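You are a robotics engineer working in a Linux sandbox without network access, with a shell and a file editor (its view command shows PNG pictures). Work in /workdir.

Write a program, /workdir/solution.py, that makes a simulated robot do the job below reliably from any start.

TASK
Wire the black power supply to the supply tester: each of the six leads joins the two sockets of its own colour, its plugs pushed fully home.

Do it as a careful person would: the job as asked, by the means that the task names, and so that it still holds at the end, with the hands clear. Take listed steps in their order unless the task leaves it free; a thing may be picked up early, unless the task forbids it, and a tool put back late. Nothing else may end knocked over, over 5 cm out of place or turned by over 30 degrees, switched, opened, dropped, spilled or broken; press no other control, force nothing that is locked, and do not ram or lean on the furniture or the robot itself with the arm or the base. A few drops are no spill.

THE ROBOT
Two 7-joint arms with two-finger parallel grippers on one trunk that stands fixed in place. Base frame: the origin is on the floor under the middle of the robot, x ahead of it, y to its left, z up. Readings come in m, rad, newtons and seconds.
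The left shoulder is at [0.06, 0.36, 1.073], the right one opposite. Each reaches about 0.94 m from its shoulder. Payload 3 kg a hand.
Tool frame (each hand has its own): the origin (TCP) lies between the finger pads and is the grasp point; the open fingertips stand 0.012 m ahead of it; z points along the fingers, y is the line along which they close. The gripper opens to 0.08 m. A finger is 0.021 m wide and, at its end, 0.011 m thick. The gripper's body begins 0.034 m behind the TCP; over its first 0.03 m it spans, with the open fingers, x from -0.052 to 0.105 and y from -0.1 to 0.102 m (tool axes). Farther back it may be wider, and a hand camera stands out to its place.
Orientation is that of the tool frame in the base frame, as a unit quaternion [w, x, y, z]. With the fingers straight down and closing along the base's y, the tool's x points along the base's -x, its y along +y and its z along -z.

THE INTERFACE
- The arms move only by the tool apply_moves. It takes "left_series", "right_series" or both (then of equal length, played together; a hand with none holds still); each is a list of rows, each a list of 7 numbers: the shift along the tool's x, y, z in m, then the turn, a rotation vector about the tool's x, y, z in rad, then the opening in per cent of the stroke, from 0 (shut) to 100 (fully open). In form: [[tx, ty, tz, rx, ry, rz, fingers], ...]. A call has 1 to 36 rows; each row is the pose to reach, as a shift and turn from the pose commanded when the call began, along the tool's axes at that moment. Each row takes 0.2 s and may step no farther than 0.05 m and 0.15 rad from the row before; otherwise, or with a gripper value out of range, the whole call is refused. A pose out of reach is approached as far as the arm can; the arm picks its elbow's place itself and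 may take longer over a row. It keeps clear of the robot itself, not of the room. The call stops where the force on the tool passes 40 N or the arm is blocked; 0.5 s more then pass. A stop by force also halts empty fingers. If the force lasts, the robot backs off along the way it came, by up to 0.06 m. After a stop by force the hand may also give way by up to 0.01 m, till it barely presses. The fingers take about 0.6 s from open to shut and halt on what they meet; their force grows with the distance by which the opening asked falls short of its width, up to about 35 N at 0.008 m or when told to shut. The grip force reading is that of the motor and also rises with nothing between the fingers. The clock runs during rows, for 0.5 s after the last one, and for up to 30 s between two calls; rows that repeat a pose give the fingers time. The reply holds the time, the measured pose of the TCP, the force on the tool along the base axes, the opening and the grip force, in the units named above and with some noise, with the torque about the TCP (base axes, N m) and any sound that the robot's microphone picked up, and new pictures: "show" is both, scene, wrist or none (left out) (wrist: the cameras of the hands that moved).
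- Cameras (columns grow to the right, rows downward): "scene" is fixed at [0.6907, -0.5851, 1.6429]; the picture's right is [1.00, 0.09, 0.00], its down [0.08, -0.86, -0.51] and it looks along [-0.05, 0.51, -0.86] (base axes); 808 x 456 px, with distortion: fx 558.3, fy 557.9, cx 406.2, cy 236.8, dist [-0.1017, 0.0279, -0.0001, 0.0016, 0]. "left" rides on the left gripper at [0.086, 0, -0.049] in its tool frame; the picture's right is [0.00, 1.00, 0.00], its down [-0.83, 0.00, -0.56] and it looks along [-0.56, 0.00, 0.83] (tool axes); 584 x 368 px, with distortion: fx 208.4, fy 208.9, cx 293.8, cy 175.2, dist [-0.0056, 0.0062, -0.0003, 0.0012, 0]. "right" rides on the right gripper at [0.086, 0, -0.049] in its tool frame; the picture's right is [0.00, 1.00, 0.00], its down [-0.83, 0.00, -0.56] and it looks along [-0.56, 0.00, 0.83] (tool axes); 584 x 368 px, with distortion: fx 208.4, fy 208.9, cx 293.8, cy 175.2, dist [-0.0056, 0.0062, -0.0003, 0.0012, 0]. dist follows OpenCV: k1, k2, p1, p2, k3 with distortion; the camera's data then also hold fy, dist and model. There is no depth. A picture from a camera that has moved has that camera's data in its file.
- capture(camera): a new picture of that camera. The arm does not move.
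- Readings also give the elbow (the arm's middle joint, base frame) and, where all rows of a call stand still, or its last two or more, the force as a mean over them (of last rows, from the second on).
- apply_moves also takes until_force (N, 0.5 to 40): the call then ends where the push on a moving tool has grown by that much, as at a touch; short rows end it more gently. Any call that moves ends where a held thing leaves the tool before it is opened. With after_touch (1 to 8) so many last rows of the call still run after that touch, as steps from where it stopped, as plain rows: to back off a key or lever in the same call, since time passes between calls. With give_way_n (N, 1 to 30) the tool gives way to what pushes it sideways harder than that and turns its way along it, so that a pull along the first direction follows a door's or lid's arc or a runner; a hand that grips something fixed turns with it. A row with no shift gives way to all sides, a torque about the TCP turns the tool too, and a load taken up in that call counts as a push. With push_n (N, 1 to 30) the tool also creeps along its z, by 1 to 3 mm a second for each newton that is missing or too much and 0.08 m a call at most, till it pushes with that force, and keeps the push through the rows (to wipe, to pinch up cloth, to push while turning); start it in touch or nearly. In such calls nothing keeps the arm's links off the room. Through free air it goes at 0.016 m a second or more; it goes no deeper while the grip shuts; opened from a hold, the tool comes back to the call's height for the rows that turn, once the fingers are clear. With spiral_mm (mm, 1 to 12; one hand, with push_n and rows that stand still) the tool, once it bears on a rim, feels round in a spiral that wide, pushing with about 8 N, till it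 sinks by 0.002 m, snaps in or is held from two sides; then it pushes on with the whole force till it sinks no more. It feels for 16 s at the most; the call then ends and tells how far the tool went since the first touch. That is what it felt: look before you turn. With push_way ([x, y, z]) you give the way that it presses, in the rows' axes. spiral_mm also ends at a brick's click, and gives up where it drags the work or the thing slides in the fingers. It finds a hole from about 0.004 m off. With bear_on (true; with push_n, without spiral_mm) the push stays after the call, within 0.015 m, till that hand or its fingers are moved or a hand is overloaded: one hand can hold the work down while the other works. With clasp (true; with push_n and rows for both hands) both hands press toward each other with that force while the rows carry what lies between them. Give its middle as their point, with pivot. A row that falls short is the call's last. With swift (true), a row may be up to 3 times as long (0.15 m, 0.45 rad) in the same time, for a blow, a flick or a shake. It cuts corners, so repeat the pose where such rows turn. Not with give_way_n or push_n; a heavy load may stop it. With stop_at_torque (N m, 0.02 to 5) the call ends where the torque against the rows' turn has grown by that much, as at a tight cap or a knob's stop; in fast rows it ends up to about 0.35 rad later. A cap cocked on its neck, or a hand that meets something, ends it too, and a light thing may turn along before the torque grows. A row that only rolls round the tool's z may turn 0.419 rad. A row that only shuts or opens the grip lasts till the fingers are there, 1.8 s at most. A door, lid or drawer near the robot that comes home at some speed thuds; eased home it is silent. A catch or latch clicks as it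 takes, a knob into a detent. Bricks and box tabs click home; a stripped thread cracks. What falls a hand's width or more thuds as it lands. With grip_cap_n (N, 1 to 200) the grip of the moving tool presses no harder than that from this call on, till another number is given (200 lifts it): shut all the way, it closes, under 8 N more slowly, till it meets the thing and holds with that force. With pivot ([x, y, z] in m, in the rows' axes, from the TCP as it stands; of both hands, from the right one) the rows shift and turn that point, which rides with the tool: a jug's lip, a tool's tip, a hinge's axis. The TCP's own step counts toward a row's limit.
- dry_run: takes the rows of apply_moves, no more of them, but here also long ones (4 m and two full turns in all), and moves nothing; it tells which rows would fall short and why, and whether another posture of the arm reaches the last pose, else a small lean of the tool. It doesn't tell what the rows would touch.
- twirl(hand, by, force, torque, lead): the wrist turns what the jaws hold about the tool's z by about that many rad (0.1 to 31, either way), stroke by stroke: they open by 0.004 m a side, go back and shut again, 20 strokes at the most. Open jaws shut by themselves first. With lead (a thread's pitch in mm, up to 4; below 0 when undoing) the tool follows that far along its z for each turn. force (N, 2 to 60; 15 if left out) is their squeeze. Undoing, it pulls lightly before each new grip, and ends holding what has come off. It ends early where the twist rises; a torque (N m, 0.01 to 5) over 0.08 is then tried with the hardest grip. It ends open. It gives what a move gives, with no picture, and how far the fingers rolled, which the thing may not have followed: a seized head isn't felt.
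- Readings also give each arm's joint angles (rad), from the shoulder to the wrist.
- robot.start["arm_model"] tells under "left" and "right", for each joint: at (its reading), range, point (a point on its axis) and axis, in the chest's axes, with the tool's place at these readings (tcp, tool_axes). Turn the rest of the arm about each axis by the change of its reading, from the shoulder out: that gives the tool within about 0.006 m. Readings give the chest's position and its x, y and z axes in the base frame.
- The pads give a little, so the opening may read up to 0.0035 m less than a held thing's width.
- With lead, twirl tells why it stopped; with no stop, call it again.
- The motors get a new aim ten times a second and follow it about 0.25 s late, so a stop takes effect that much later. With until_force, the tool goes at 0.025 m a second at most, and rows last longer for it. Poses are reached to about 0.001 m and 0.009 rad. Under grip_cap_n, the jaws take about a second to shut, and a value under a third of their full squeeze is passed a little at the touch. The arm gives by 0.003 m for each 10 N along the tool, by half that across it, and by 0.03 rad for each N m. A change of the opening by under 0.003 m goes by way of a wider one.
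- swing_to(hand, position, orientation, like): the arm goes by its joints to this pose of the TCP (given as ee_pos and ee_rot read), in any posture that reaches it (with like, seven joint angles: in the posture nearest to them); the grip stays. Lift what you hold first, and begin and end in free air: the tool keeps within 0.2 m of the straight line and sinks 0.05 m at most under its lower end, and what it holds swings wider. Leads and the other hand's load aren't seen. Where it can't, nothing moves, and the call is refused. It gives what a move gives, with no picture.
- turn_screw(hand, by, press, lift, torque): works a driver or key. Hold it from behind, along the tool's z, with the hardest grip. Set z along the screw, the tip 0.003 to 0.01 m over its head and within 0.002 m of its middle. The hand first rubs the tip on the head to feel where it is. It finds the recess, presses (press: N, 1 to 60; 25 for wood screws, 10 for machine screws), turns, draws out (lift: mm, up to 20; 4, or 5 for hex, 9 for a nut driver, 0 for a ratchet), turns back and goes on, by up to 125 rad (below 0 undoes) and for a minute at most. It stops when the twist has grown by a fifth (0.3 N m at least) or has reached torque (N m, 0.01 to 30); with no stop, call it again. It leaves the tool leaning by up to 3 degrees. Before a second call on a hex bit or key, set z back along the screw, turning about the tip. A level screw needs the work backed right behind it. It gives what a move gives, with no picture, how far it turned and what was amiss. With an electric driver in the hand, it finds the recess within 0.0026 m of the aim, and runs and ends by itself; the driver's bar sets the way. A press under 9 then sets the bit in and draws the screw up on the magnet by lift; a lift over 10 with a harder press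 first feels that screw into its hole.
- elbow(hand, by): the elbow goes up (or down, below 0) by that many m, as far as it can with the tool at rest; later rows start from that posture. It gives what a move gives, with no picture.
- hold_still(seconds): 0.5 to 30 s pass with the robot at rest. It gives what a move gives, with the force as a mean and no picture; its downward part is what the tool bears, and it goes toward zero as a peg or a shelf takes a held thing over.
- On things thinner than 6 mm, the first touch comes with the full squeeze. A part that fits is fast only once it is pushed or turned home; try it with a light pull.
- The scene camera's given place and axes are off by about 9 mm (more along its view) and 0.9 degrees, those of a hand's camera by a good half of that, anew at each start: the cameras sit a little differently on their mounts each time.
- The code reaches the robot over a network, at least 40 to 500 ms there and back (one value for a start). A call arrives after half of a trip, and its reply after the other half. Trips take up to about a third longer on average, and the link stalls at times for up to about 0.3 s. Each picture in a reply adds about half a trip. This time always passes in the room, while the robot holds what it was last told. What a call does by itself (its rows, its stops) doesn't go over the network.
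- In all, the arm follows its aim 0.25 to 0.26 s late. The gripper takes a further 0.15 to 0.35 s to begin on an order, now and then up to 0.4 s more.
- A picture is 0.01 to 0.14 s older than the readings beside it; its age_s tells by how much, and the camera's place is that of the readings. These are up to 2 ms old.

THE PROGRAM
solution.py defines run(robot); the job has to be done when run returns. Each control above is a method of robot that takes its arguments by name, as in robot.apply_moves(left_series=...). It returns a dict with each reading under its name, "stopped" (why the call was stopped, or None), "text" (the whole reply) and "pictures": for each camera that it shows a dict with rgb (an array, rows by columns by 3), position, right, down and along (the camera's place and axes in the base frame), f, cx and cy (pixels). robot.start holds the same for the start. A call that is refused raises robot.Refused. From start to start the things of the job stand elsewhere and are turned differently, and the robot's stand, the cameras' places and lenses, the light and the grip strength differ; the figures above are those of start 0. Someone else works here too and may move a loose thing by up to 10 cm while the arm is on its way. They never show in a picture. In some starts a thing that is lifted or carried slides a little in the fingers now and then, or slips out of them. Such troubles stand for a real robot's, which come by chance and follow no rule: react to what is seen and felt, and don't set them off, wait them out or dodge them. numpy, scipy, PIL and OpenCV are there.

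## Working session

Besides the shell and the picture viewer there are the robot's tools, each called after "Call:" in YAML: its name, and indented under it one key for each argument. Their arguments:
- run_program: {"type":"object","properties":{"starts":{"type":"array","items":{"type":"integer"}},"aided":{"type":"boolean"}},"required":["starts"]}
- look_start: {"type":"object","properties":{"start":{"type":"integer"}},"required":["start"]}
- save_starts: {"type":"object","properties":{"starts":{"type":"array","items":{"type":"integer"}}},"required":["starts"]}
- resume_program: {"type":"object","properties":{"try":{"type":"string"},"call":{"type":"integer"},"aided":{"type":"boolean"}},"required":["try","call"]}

Start 0 reads:
time: 0.0
left_ee_pos: [0.504, 0.1475, 1.0353]
left_ee_rot: [0.0, 0.0, 1.0, 0.0]
left_ft_force: [0.8, 0.6, -0.5]
left_ft_torque: [-0.01, -0.01, 0.01]
left_width: 0.08
left_grip_force: 0.0
left_joint angles: [0.353, -0.124, 0.093, 2.309, 0.014, 0.955, 0.436]
left_elbow: [0.0951, 0.3352, 1.397]
right_ee_pos: [0.4904, -0.3463, 1.1143]
right_ee_rot: [0.0, 0.0, 1.0, 0.0]
right_ft_force: [0.6, -0.5, 0.0]
right_ft_torque: [-0.01, 0.0, 0.03]
right_width: 0.0802
right_grip_force: 0.0
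right_joint angles: [0.033, -0.387, 0.0, 2.363, 0.0, 1.166, 0.031]
right_elbow: [0.0176, -0.3604, 1.3985]
chest position: [0.0, -0.0001, 1.073]
chest axes: [[1.0, 0.0002, 0.0], [-0.0002, 1.0, 0.0], [0.0, 0.0, 1.0]]
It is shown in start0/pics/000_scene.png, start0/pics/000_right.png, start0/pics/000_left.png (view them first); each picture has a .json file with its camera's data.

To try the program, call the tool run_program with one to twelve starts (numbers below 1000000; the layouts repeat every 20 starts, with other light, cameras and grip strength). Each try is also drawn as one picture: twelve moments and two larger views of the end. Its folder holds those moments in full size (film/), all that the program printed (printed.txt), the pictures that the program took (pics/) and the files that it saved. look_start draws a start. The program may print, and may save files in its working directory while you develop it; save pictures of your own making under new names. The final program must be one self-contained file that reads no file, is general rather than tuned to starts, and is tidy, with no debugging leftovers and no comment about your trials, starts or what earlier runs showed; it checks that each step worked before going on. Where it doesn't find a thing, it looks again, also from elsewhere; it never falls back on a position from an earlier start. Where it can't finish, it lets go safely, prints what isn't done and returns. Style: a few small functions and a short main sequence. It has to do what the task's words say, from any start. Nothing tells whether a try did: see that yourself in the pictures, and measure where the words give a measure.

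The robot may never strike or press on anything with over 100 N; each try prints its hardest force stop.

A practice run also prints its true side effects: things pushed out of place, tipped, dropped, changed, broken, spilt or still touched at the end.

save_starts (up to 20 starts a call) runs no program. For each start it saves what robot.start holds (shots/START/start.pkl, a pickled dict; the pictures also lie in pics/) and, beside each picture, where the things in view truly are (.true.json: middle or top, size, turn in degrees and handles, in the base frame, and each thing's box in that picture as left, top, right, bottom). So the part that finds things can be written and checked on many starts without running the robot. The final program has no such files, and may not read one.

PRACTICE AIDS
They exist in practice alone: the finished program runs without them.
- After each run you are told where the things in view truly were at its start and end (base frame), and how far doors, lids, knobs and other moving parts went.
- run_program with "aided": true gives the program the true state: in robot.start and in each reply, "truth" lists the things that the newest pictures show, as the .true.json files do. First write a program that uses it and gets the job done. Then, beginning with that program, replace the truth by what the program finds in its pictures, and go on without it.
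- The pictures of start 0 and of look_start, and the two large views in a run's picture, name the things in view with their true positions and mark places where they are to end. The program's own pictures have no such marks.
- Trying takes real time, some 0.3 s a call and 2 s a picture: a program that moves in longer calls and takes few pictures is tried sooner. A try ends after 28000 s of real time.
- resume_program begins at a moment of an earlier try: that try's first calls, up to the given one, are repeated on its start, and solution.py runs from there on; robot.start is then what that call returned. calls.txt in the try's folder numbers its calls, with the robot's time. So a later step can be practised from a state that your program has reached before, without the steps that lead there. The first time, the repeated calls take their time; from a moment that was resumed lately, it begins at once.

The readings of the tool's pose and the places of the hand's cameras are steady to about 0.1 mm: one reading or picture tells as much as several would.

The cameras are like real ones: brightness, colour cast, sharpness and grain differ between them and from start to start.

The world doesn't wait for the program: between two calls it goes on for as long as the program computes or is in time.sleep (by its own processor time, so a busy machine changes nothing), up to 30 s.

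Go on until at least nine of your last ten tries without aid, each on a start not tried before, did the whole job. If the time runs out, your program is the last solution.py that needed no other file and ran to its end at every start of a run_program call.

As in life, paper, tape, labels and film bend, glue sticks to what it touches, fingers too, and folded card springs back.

```bash
cd /workdir; ls -laR . | head -50; cat start0/pics/*.json; nproc; free -g; python3 -c "import cv2, scipy, numpy; print(cv2.__version__, scipy.__version__, numpy.__version__)"; pip list 2>/dev/null
```

```text
.:
total 16
drwxr-xr-x  4 agent agent 4096 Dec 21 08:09 .
drwxr-xr-x 22 root  root  4096 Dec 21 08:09 ..
drwxr-xr-x  2 agent agent 4096 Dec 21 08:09 pics
drwxr-xr-x  3 agent agent 4096 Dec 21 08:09 start0

./pics:
total 8
drwxr-xr-x 2 agent agent 4096 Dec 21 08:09 .
drwxr-xr-x 4 agent agent 4096 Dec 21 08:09 ..

./start0:
total 12
drwxr-xr-x 3 agent agent 4096 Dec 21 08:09 .
drwxr-xr-x 4 agent agent 4096 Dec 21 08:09 ..
drwxr-xr-x 2 agent agent 4096 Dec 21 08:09 pics

./start0/pics:
total 1120
drwxr-xr-x 2 agent agent   4096 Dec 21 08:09 .
drwxr-xr-x 3 agent agent   4096 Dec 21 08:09 ..
-rw-r--r-- 1 agent agent    272 Jan  1  1970 000_left.json
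-rw-r--r-- 1 agent agent 306138 Jan  1  1970 000_left.png
-rw-r--r-- 1 agent agent    274 Jan  1  1970 000_right.json
-rw-r--r-- 1 agent agent 300895 Jan  1  1970 000_right.png
-rw-r--r-- 1 agent agent    276 Jan  1  1970 000_scene.json
-rw-r--r-- 1 agent agent 513455 Jan  1  1970 000_scene.png
{"position": [0.4184, 0.148, 1.0844], "right": [-0.0013, 1.0, -0.0004], "down": [0.8271, 0.0013, 0.562], "along": [0.562, 0.0003, -0.8271], "f": 208.4, "cx": 293.8, "cy": 175.2, "fy": 208.9, "dist": [-0.0056, 0.0062, -0.0003, 0.0012, 0], "model": "radial", "age_s": 0.025}{"position": [0.406, -0.3461, 1.1627], "right": [-0.0019, 1.0, -0.0009], "down": [0.8269, 0.002, 0.5624], "along": [0.5624, 0.0004, -0.8269], "f": 208.4, "cx": 293.8, "cy": 175.2, "fy": 208.9, "dist": [-0.0056, 0.0062, -0.0003, 0.0012, 0], "model": "radial", "age_s": 0.043}{"position": [0.6907, -0.5851, 1.6429], "right": [0.9958, 0.0917, 0.0], "down": [0.079, -0.8575, -0.5084], "along": [-0.0466, 0.5063, -0.8611], "f": 558.3, "cx": 406.2, "cy": 236.8, "fy": 557.9, "dist": [-0.1017, 0.0279, -0.0001, 0.0016, 0], "model": "radial", "age_s": 0.024}2
               total        used        free      shared  buff/cache   available
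Mem:               3           0           3           0           0           3
Swap:              0           0           0
4.12.0 1.16.1 2.3.5
```

View /workdir/start0/pics/000_scene.png

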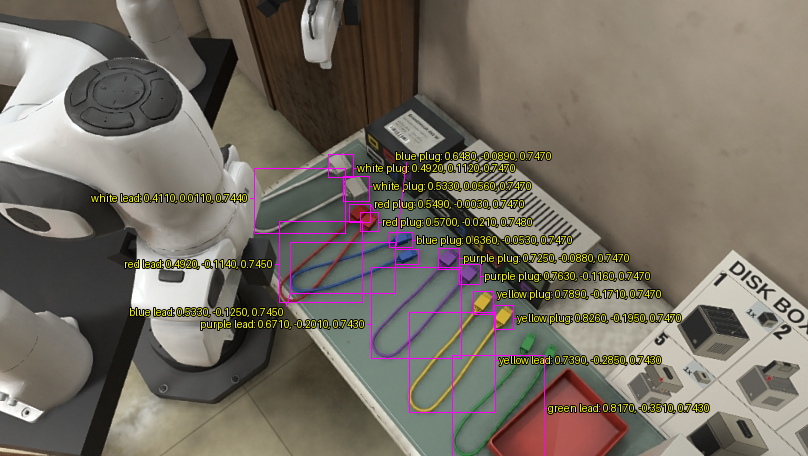

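View /workdir/start0/pics/000_right.png

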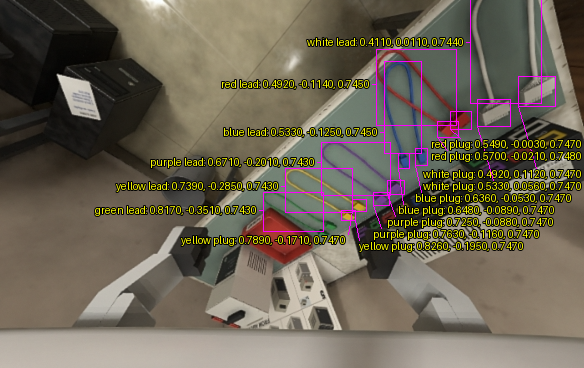

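View /workdir/start0/pics/000_left.png

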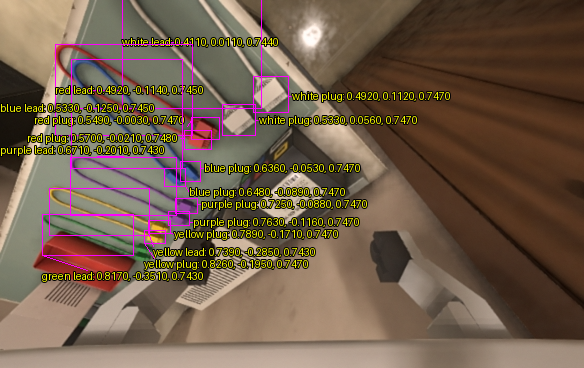

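Call:
save_starts:
  starts: [0,1,2,3,4,5,6,7,8,9,10,11,12,13,14,15,16,17,18,19]

```text
shots/0: start.pkl, pics/000_scene.true.json, pics/000_right.true.json, pics/000_left.true.json
shots/1: start.pkl, pics/000_scene.true.json, pics/000_right.true.json, pics/000_left.true.json
shots/2: start.pkl, pics/000_scene.true.json, pics/000_right.true.json, pics/000_left.true.json
shots/3: start.pkl, pics/000_scene.true.json, pics/000_right.true.json, pics/000_left.true.json
shots/4: start.pkl, pics/000_scene.true.json, pics/000_right.true.json, pics/000_left.true.json
shots/5: start.pkl, pics/000_scene.true.json, pics/000_right.true.json, pics/000_left.true.json
shots/6: start.pkl, pics/000_scene.true.json, pics/000_right.true.json, pics/000_left.true.json
shots/7: start.pkl, pics/000_scene.true.json, pics/000_right.true.json, pics/000_left.true.json
shots/8: start.pkl, pics/000_scene.true.json, pics/000_right.true.json, pics/000_left.true.json
shots/9: start.pkl, pics/000_scene.true.json, pics/000_right.true.json, pics/000_left.true.json
shots/10: start.pkl, pics/000_scene.true.json, pics/000_right.true.json, pics/000_left.true.json
shots/11: start.pkl, pics/000_scene.true.json, pics/000_right.true.json, pics/000_left.true.json
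shots/12: start.pkl, pics/000_scene.true.json, pics/000_right.true.json, pics/000_left.true.json
shots/13: start.pkl, pics/000_scene.true.json, pics/000_right.true.json, pics/000_left.true.json
shots/14: start.pkl, pics/000_scene.true.json, pics/000_right.true.json, pics/000_left.true.json
shots/15: start.pkl, pics/000_scene.true.json, pics/000_right.true.json, pics/000_left.true.json
shots/16: start.pkl, pics/000_scene.true.json, pics/000_right.true.json, pics/000_left.true.json
shots/17: start.pkl, pics/000_scene.true.json, pics/000_right.true.json, pics/000_left.true.json
shots/18: start.pkl, pics/000_scene.true.json, pics/000_right.true.json, pics/000_left.true.json
shots/19: start.pkl, pics/000_scene.true.json, pics/000_right.true.json, pics/000_left.true.json
```

```bash
cd /workdir; ls shots/0 shots/0/pics; cat shots/0/pics/000_scene.true.json; python3 -c "
import pickle
s=pickle.load(open('shots/0/start.pkl','rb'))
for k,v in s.items():
    if k=='pictures':
        for c,p in v.items(): print(c,{a:(b if a!='rgb' else b.shape) for a,b in p.items()})
    else: print(k,v)
"
```

```text
shots/0:
pics
start.pkl

shots/0/pics:
000_left.json
000_left.png
000_left.true.json
000_right.json
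000_right.png
000_right.true.json
000_scene.json
000_scene.png
000_scene.true.json
{"time_s": 0.0, "things": [{"name": "white lead", "centre": [0.411, 0.011, 0.744], "corners": [[0.514, 0.043, 0.747], [0.474, 0.099, 0.747], [0.333, -0.018, 0.743], [0.367, -0.056, 0.743]], "top_z": 0.748, "box": [254, 168, 345, 233]}, {"name": "white plug", "centre": [0.492, 0.112, 0.747], "size": [0.045, 0.015, 0.043], "yaw": -54.0, "tilt": 90, "foot_top_z": [0.74, 0.755], "box": [328, 154, 353, 177]}, {"name": "white plug", "centre": [0.533, 0.056, 0.747], "size": [0.045, 0.015, 0.043], "yaw": -54.0, "tilt": 90, "foot_top_z": [0.74, 0.755], "box": [343, 176, 369, 201]}, {"name": "red lead", "centre": [0.492, -0.114, 0.745], "corners": [[0.458, -0.192, 0.742], [0.559, -0.041, 0.749], [0.536, -0.021, 0.747], [0.429, -0.171, 0.742]], "top_z": 0.75, "box": [279, 221, 362, 302]}, {"name": "red plug", "centre": [0.549, -0.003, 0.747], "size": [0.023, 0.015, 0.043], "yaw": -36.0, "tilt": 90, "foot_top_z": [0.74, 0.755], "box": [349, 204, 370, 222]}, {"name": "red plug", "centre": [0.57, -0.021, 0.748], "size": [0.023, 0.015, 0.043], "yaw": -29.0, "tilt": 87, "foot_top_z": [0.74, 0.757], "box": [360, 212, 378, 231]}, {"name": "blue lead", "centre": [0.533, -0.125, 0.745], "corners": [[0.629, -0.1, 0.747], [0.615, -0.063, 0.748], [0.448, -0.148, 0.745], [0.458, -0.173, 0.747]], "top_z": 0.748, "box": [290, 242, 395, 293]}, {"name": "blue plug", "centre": [0.636, -0.053, 0.747], "size": [0.016, 0.015, 0.043], "yaw": -64.0, "tilt": 90, "foot_top_z": [0.74, 0.755], "box": [389, 232, 412, 247]}, {"name": "blue plug", "centre": [0.648, -0.089, 0.747], "size": [0.016, 0.015, 0.043], "yaw": -61.0, "tilt": 90, "foot_top_z": [0.74, 0.755], "box": [395, 249, 418, 264]}, {"name": "purple lead", "centre": [0.671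, -0.201, 0.743], "corners": [[0.637, -0.279, 0.742], [0.75, -0.134, 0.747], [0.712, -0.106, 0.747], [0.607, -0.257, 0.742]], "top_z": 0.748, "box": [371, 267, 461, 358]}, {"name": "purple plug", "centre": [0.725, -0.088, 0.747], "size": [0.023, 0.015, 0.043], "yaw": -36.0, "tilt": 90, "foot_top_z": [0.74, 0.755], "box": [438, 248, 459, 269]}, {"name": "purple plug", "centre": [0.763, -0.116, 0.747], "size": [0.023, 0.015, 0.043], "yaw": -36.0, "tilt": 90, "foot_top_z": [0.74, 0.755], "box": [459, 264, 480, 284]}, {"name": "yellow lead", "centre": [0.739, -0.285, 0.743], "corners": [[0.708, -0.364, 0.742], [0.813, -0.214, 0.747], [0.777, -0.19, 0.747], [0.679, -0.35, 0.742]], "top_z": 0.748, "box": [409, 312, 495, 412]}, {"name": "yellow plug", "centre": [0.789, -0.171, 0.747], "size": [0.02, 0.015, 0.043], "yaw": -34.0, "tilt": 90, "foot_top_z": [0.74, 0.755], "box": [473, 291, 493, 314]}, {"name": "yellow plug", "centre": [0.826, -0.195, 0.747], "size": [0.02, 0.015, 0.043], "yaw": -34.0, "tilt": 90, "foot_top_z": [0.74, 0.755], "box": [494, 305, 513, 329]}, {"name": "green lead", "centre": [0.817, -0.351, 0.743], "corners": [[0.771, -0.428, 0.742], [0.892, -0.279, 0.747], [0.857, -0.261, 0.747], [0.752, -0.409, 0.742]], "top_z": 0.748, "box": [452, 355, 544, 456]}]}stopped None
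text time: 0.0
left_ee_pos: [0.504, 0.1475, 1.0353]
left_ee_rot: [0.0, 0.0, 1.0, 0.0]
left_ft_force: [0.8, 0.6, -0.5]
left_ft_torque: [-0.01, -0.01, 0.01]
left_width: 0.08
left_grip_force: 0.0
left_joint angles: [0.353, -0.124, 0.093, 2.309, 0.014, 0.955, 0.436]
left_elbow: [0.0951, 0.3352, 1.397]
right_ee_pos: [0.4904, -0.3463, 1.1143]
right_ee_rot: [0.0, 0.0, 1.0, 0.0]
right_ft_force: [0.6, -0.5, 0.0]
right_ft_torque: [-0.01, 0.0, 0.03]
right_width: 0.0802
right_grip_force: 0.0
right_joint angles: [0.033, -0.387, 0.0, 2.363, 0.0, 1.166, 0.031]
right_elbow: [0.0176, -0.3604, 1.3985]
chest position: [0.0, -0.0001, 1.073]
chest axes: [[1.0, 0.0002, 0.0], [-0.0002, 1.0, 0.0], [0.0, 0.0, 1.0]]
time 0.0
left_ee_pos [0.504, 0.1475, 1.0353]
left_ee_rot [0.0, 0.0, 1.0, 0.0]
left_ft_force [0.8, 0.6, -0.5]
left_ft_torque [-0.01, -0.01, 0.01]
left_width 0.08
left_grip_force 0.0
left_joint angles [0.353, -0.124, 0.093, 2.309, 0.014, 0.955, 0.436]
left_elbow [0.0951, 0.3352, 1.397]
right_ee_pos [0.4904, -0.3463, 1.1143]
right_ee_rot [0.0, 0.0, 1.0, 0.0]
right_ft_force [0.6, -0.5, 0.0]
right_ft_torque [-0.01, 0.0, 0.03]
right_width 0.0802
right_grip_force 0.0
right_joint angles [0.033, -0.387, 0.0, 2.363, 0.0, 1.166, 0.031]
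right_elbow [0.0176, -0.3604, 1.3985]
chest position [0.0, -0.0001, 1.073]
chest axes [[1.0, 0.0002, 0.0], [-0.0002, 1.0, 0.0], [0.0, 0.0, 1.0]]
scene {'position': array([ 0.6907, -0.5851,  1.6429]), 'right': array([0.9958, 0.0917, 0.    ]), 'down': array([ 0.079 , -0.8575, -0.5084]), 'along': array([-0.0466,  0.5063, -0.8611]), 'f': 558.3, 'cx': 406.2, 'cy': 236.8, 'fy': 557.9, 'dist': array([-1.017e-01,  2.790e-02, -1.000e-04,  1.600e-03,  0.000e+00]), 'model': 'radial', 'age_s': 0.024, 'rgb': (456, 808, 3)}
right {'position': array([ 0.406 , -0.3461,  1.1627]), 'right': array([-1.9e-03,  1.0e+00, -9.0e-04]), 'down': array([0.8269, 0.002 , 0.5624]), 'along': array([ 5.624e-01,  4.000e-04, -8.269e-01]), 'f': 208.4, 'cx': 293.8, 'cy': 175.2, 'fy': 208.9, 'dist': array([-0.0056,  0.0062, -0.0003,  0.0012,  0.    ]), 'model': 'radial', 'age_s': 0.043, 'rgb': (368, 584, 3)}
left {'position': array([0.4184, 0.148 , 1.0844]), 'right': array([-1.3e-03,  1.0e+00, -4.0e-04]), 'down': array([0.8271, 0.0013, 0.562 ]), 'along': array([ 5.620e-01,  3.000e-04, -8.271e-01]), 'f': 208.4, 'cx': 293.8, 'cy': 175.2, 'fy': 208.9, 'dist': array([-0.0056,  0.0062, -0.0003,  0.0012,  0.    ]), 'model': 'radial', 'age_s': 0.025, 'rgb': (368, 584, 3)}
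arm_model {'left': {'at': [0.35238, -0.12322, 0.09215, 2.30925, 0.01379, 0.95504, 0.43598], 'range': [[-2.86234, 2.86234], [-1.72788, 1.72788], [-2.86234, 2.86234], [0.10472, 3.03687], [-2.86234, 2.86234], [-0.57596, 3.12414], [-3.64774, 2.07694]], 'point': [[0.06, 0.36, 0.0], [0.06, 0.36, 0.0], [0.0236, 0.3734, 0.3136], [0.0975, 0.3381, 0.3237], [0.4243, 0.1847, 0.1692], [0.4243, 0.1847, 0.1692], [0.5041, 0.1475, 0.0622]], 'axis': [[0.0, 0.0, -1.0], [0.3451, 0.9386, 0.0], [0.1153, -0.0424, -0.9924], [0.4294, 0.9031, 0.0113], [-0.74, 0.3446, 0.5776], [0.4222, 0.9065, 0.0], [0.0001, -0.0001, 1.0]], 'slides': [False, False, False, False, False, False, False], 'tcp': [0.5041, 0.1475, -0.0378], 'tool_axes': [[-1.0, -0.0001, 0.0001], [-0.0001, 1.0, 0.0001], [-0.0001, 0.0001, -1.0]]}, 'right': {'at': [0.03264, -0.38676, -0.00052, 2.3623, -0.00035, 1.16605, 0.03194], 'range': [[-2.86234, 2.86234], [-1.72788, 1.72788], [-2.86234, 2.86234], [0.10472, 3.03687], [-2.86234, 2.86234], [-0.57596, 3.12414], [-3.64774, 2.07694]], 'point': [[0.06, -0.36, 0.0], [0.06, -0.36, 0.0], [-0.0591, -0.3639, 0.2927], [0.0172, -0.3614, 0.3238], [0.4025, -0.3491, 0.2484], [0.4025, -0.3491, 0.2484], [0.4904, -0.3463, 0.1414]], 'axis': [[0.0, 0.0, 1.0], [-0.0326, 0.9995, 0.0], [-0.377, -0.0123, 0.9261], [-0.032, 0.9995, 0.0002], [0.9187, 0.0295, -0.3938], [-0.0322, 0.9995, -0.0001], [0.0, -0.0001, -1.0]], 'slides': [False, False, False, False, False, False, False], 'tcp': [0.4904, -0.3463, 0.0414], 'tool_axes': [[-1.0, -0.0003, 0.0], [-0.0003, 1.0, -0.0001], [0.0, -0.0001, -1.0]]}}
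```

```bash
cd /workdir; mkdir -p v; python3 -c "
import cv2, numpy as np
for k in range(0,20,4):
    ims=[cv2.imread(f'shots/{i}/pics/000_scene.png') for i in range(k,k+4)]
    print([i.shape for i in ims])
    ims=[cv2.resize(i,(808,456)) for i in ims]
    cv2.imwrite(f'v/scene{k}.png',np.vstack([np.hstack(ims[:2]),np.hstack(ims[2:])]))
"
```

```text
[(456, 808, 3), (456, 808, 3), (456, 808, 3), (456, 808, 3)]
[(456, 808, 3), (456, 808, 3), (456, 808, 3), (456, 808, 3)]
[(456, 808, 3), (456, 808, 3), (456, 808, 3), (456, 808, 3)]
[(456, 808, 3), (456, 808, 3), (456, 808, 3), (456, 808, 3)]
[(456, 808, 3), (456, 808, 3), (456, 808, 3), (456, 808, 3)]
```

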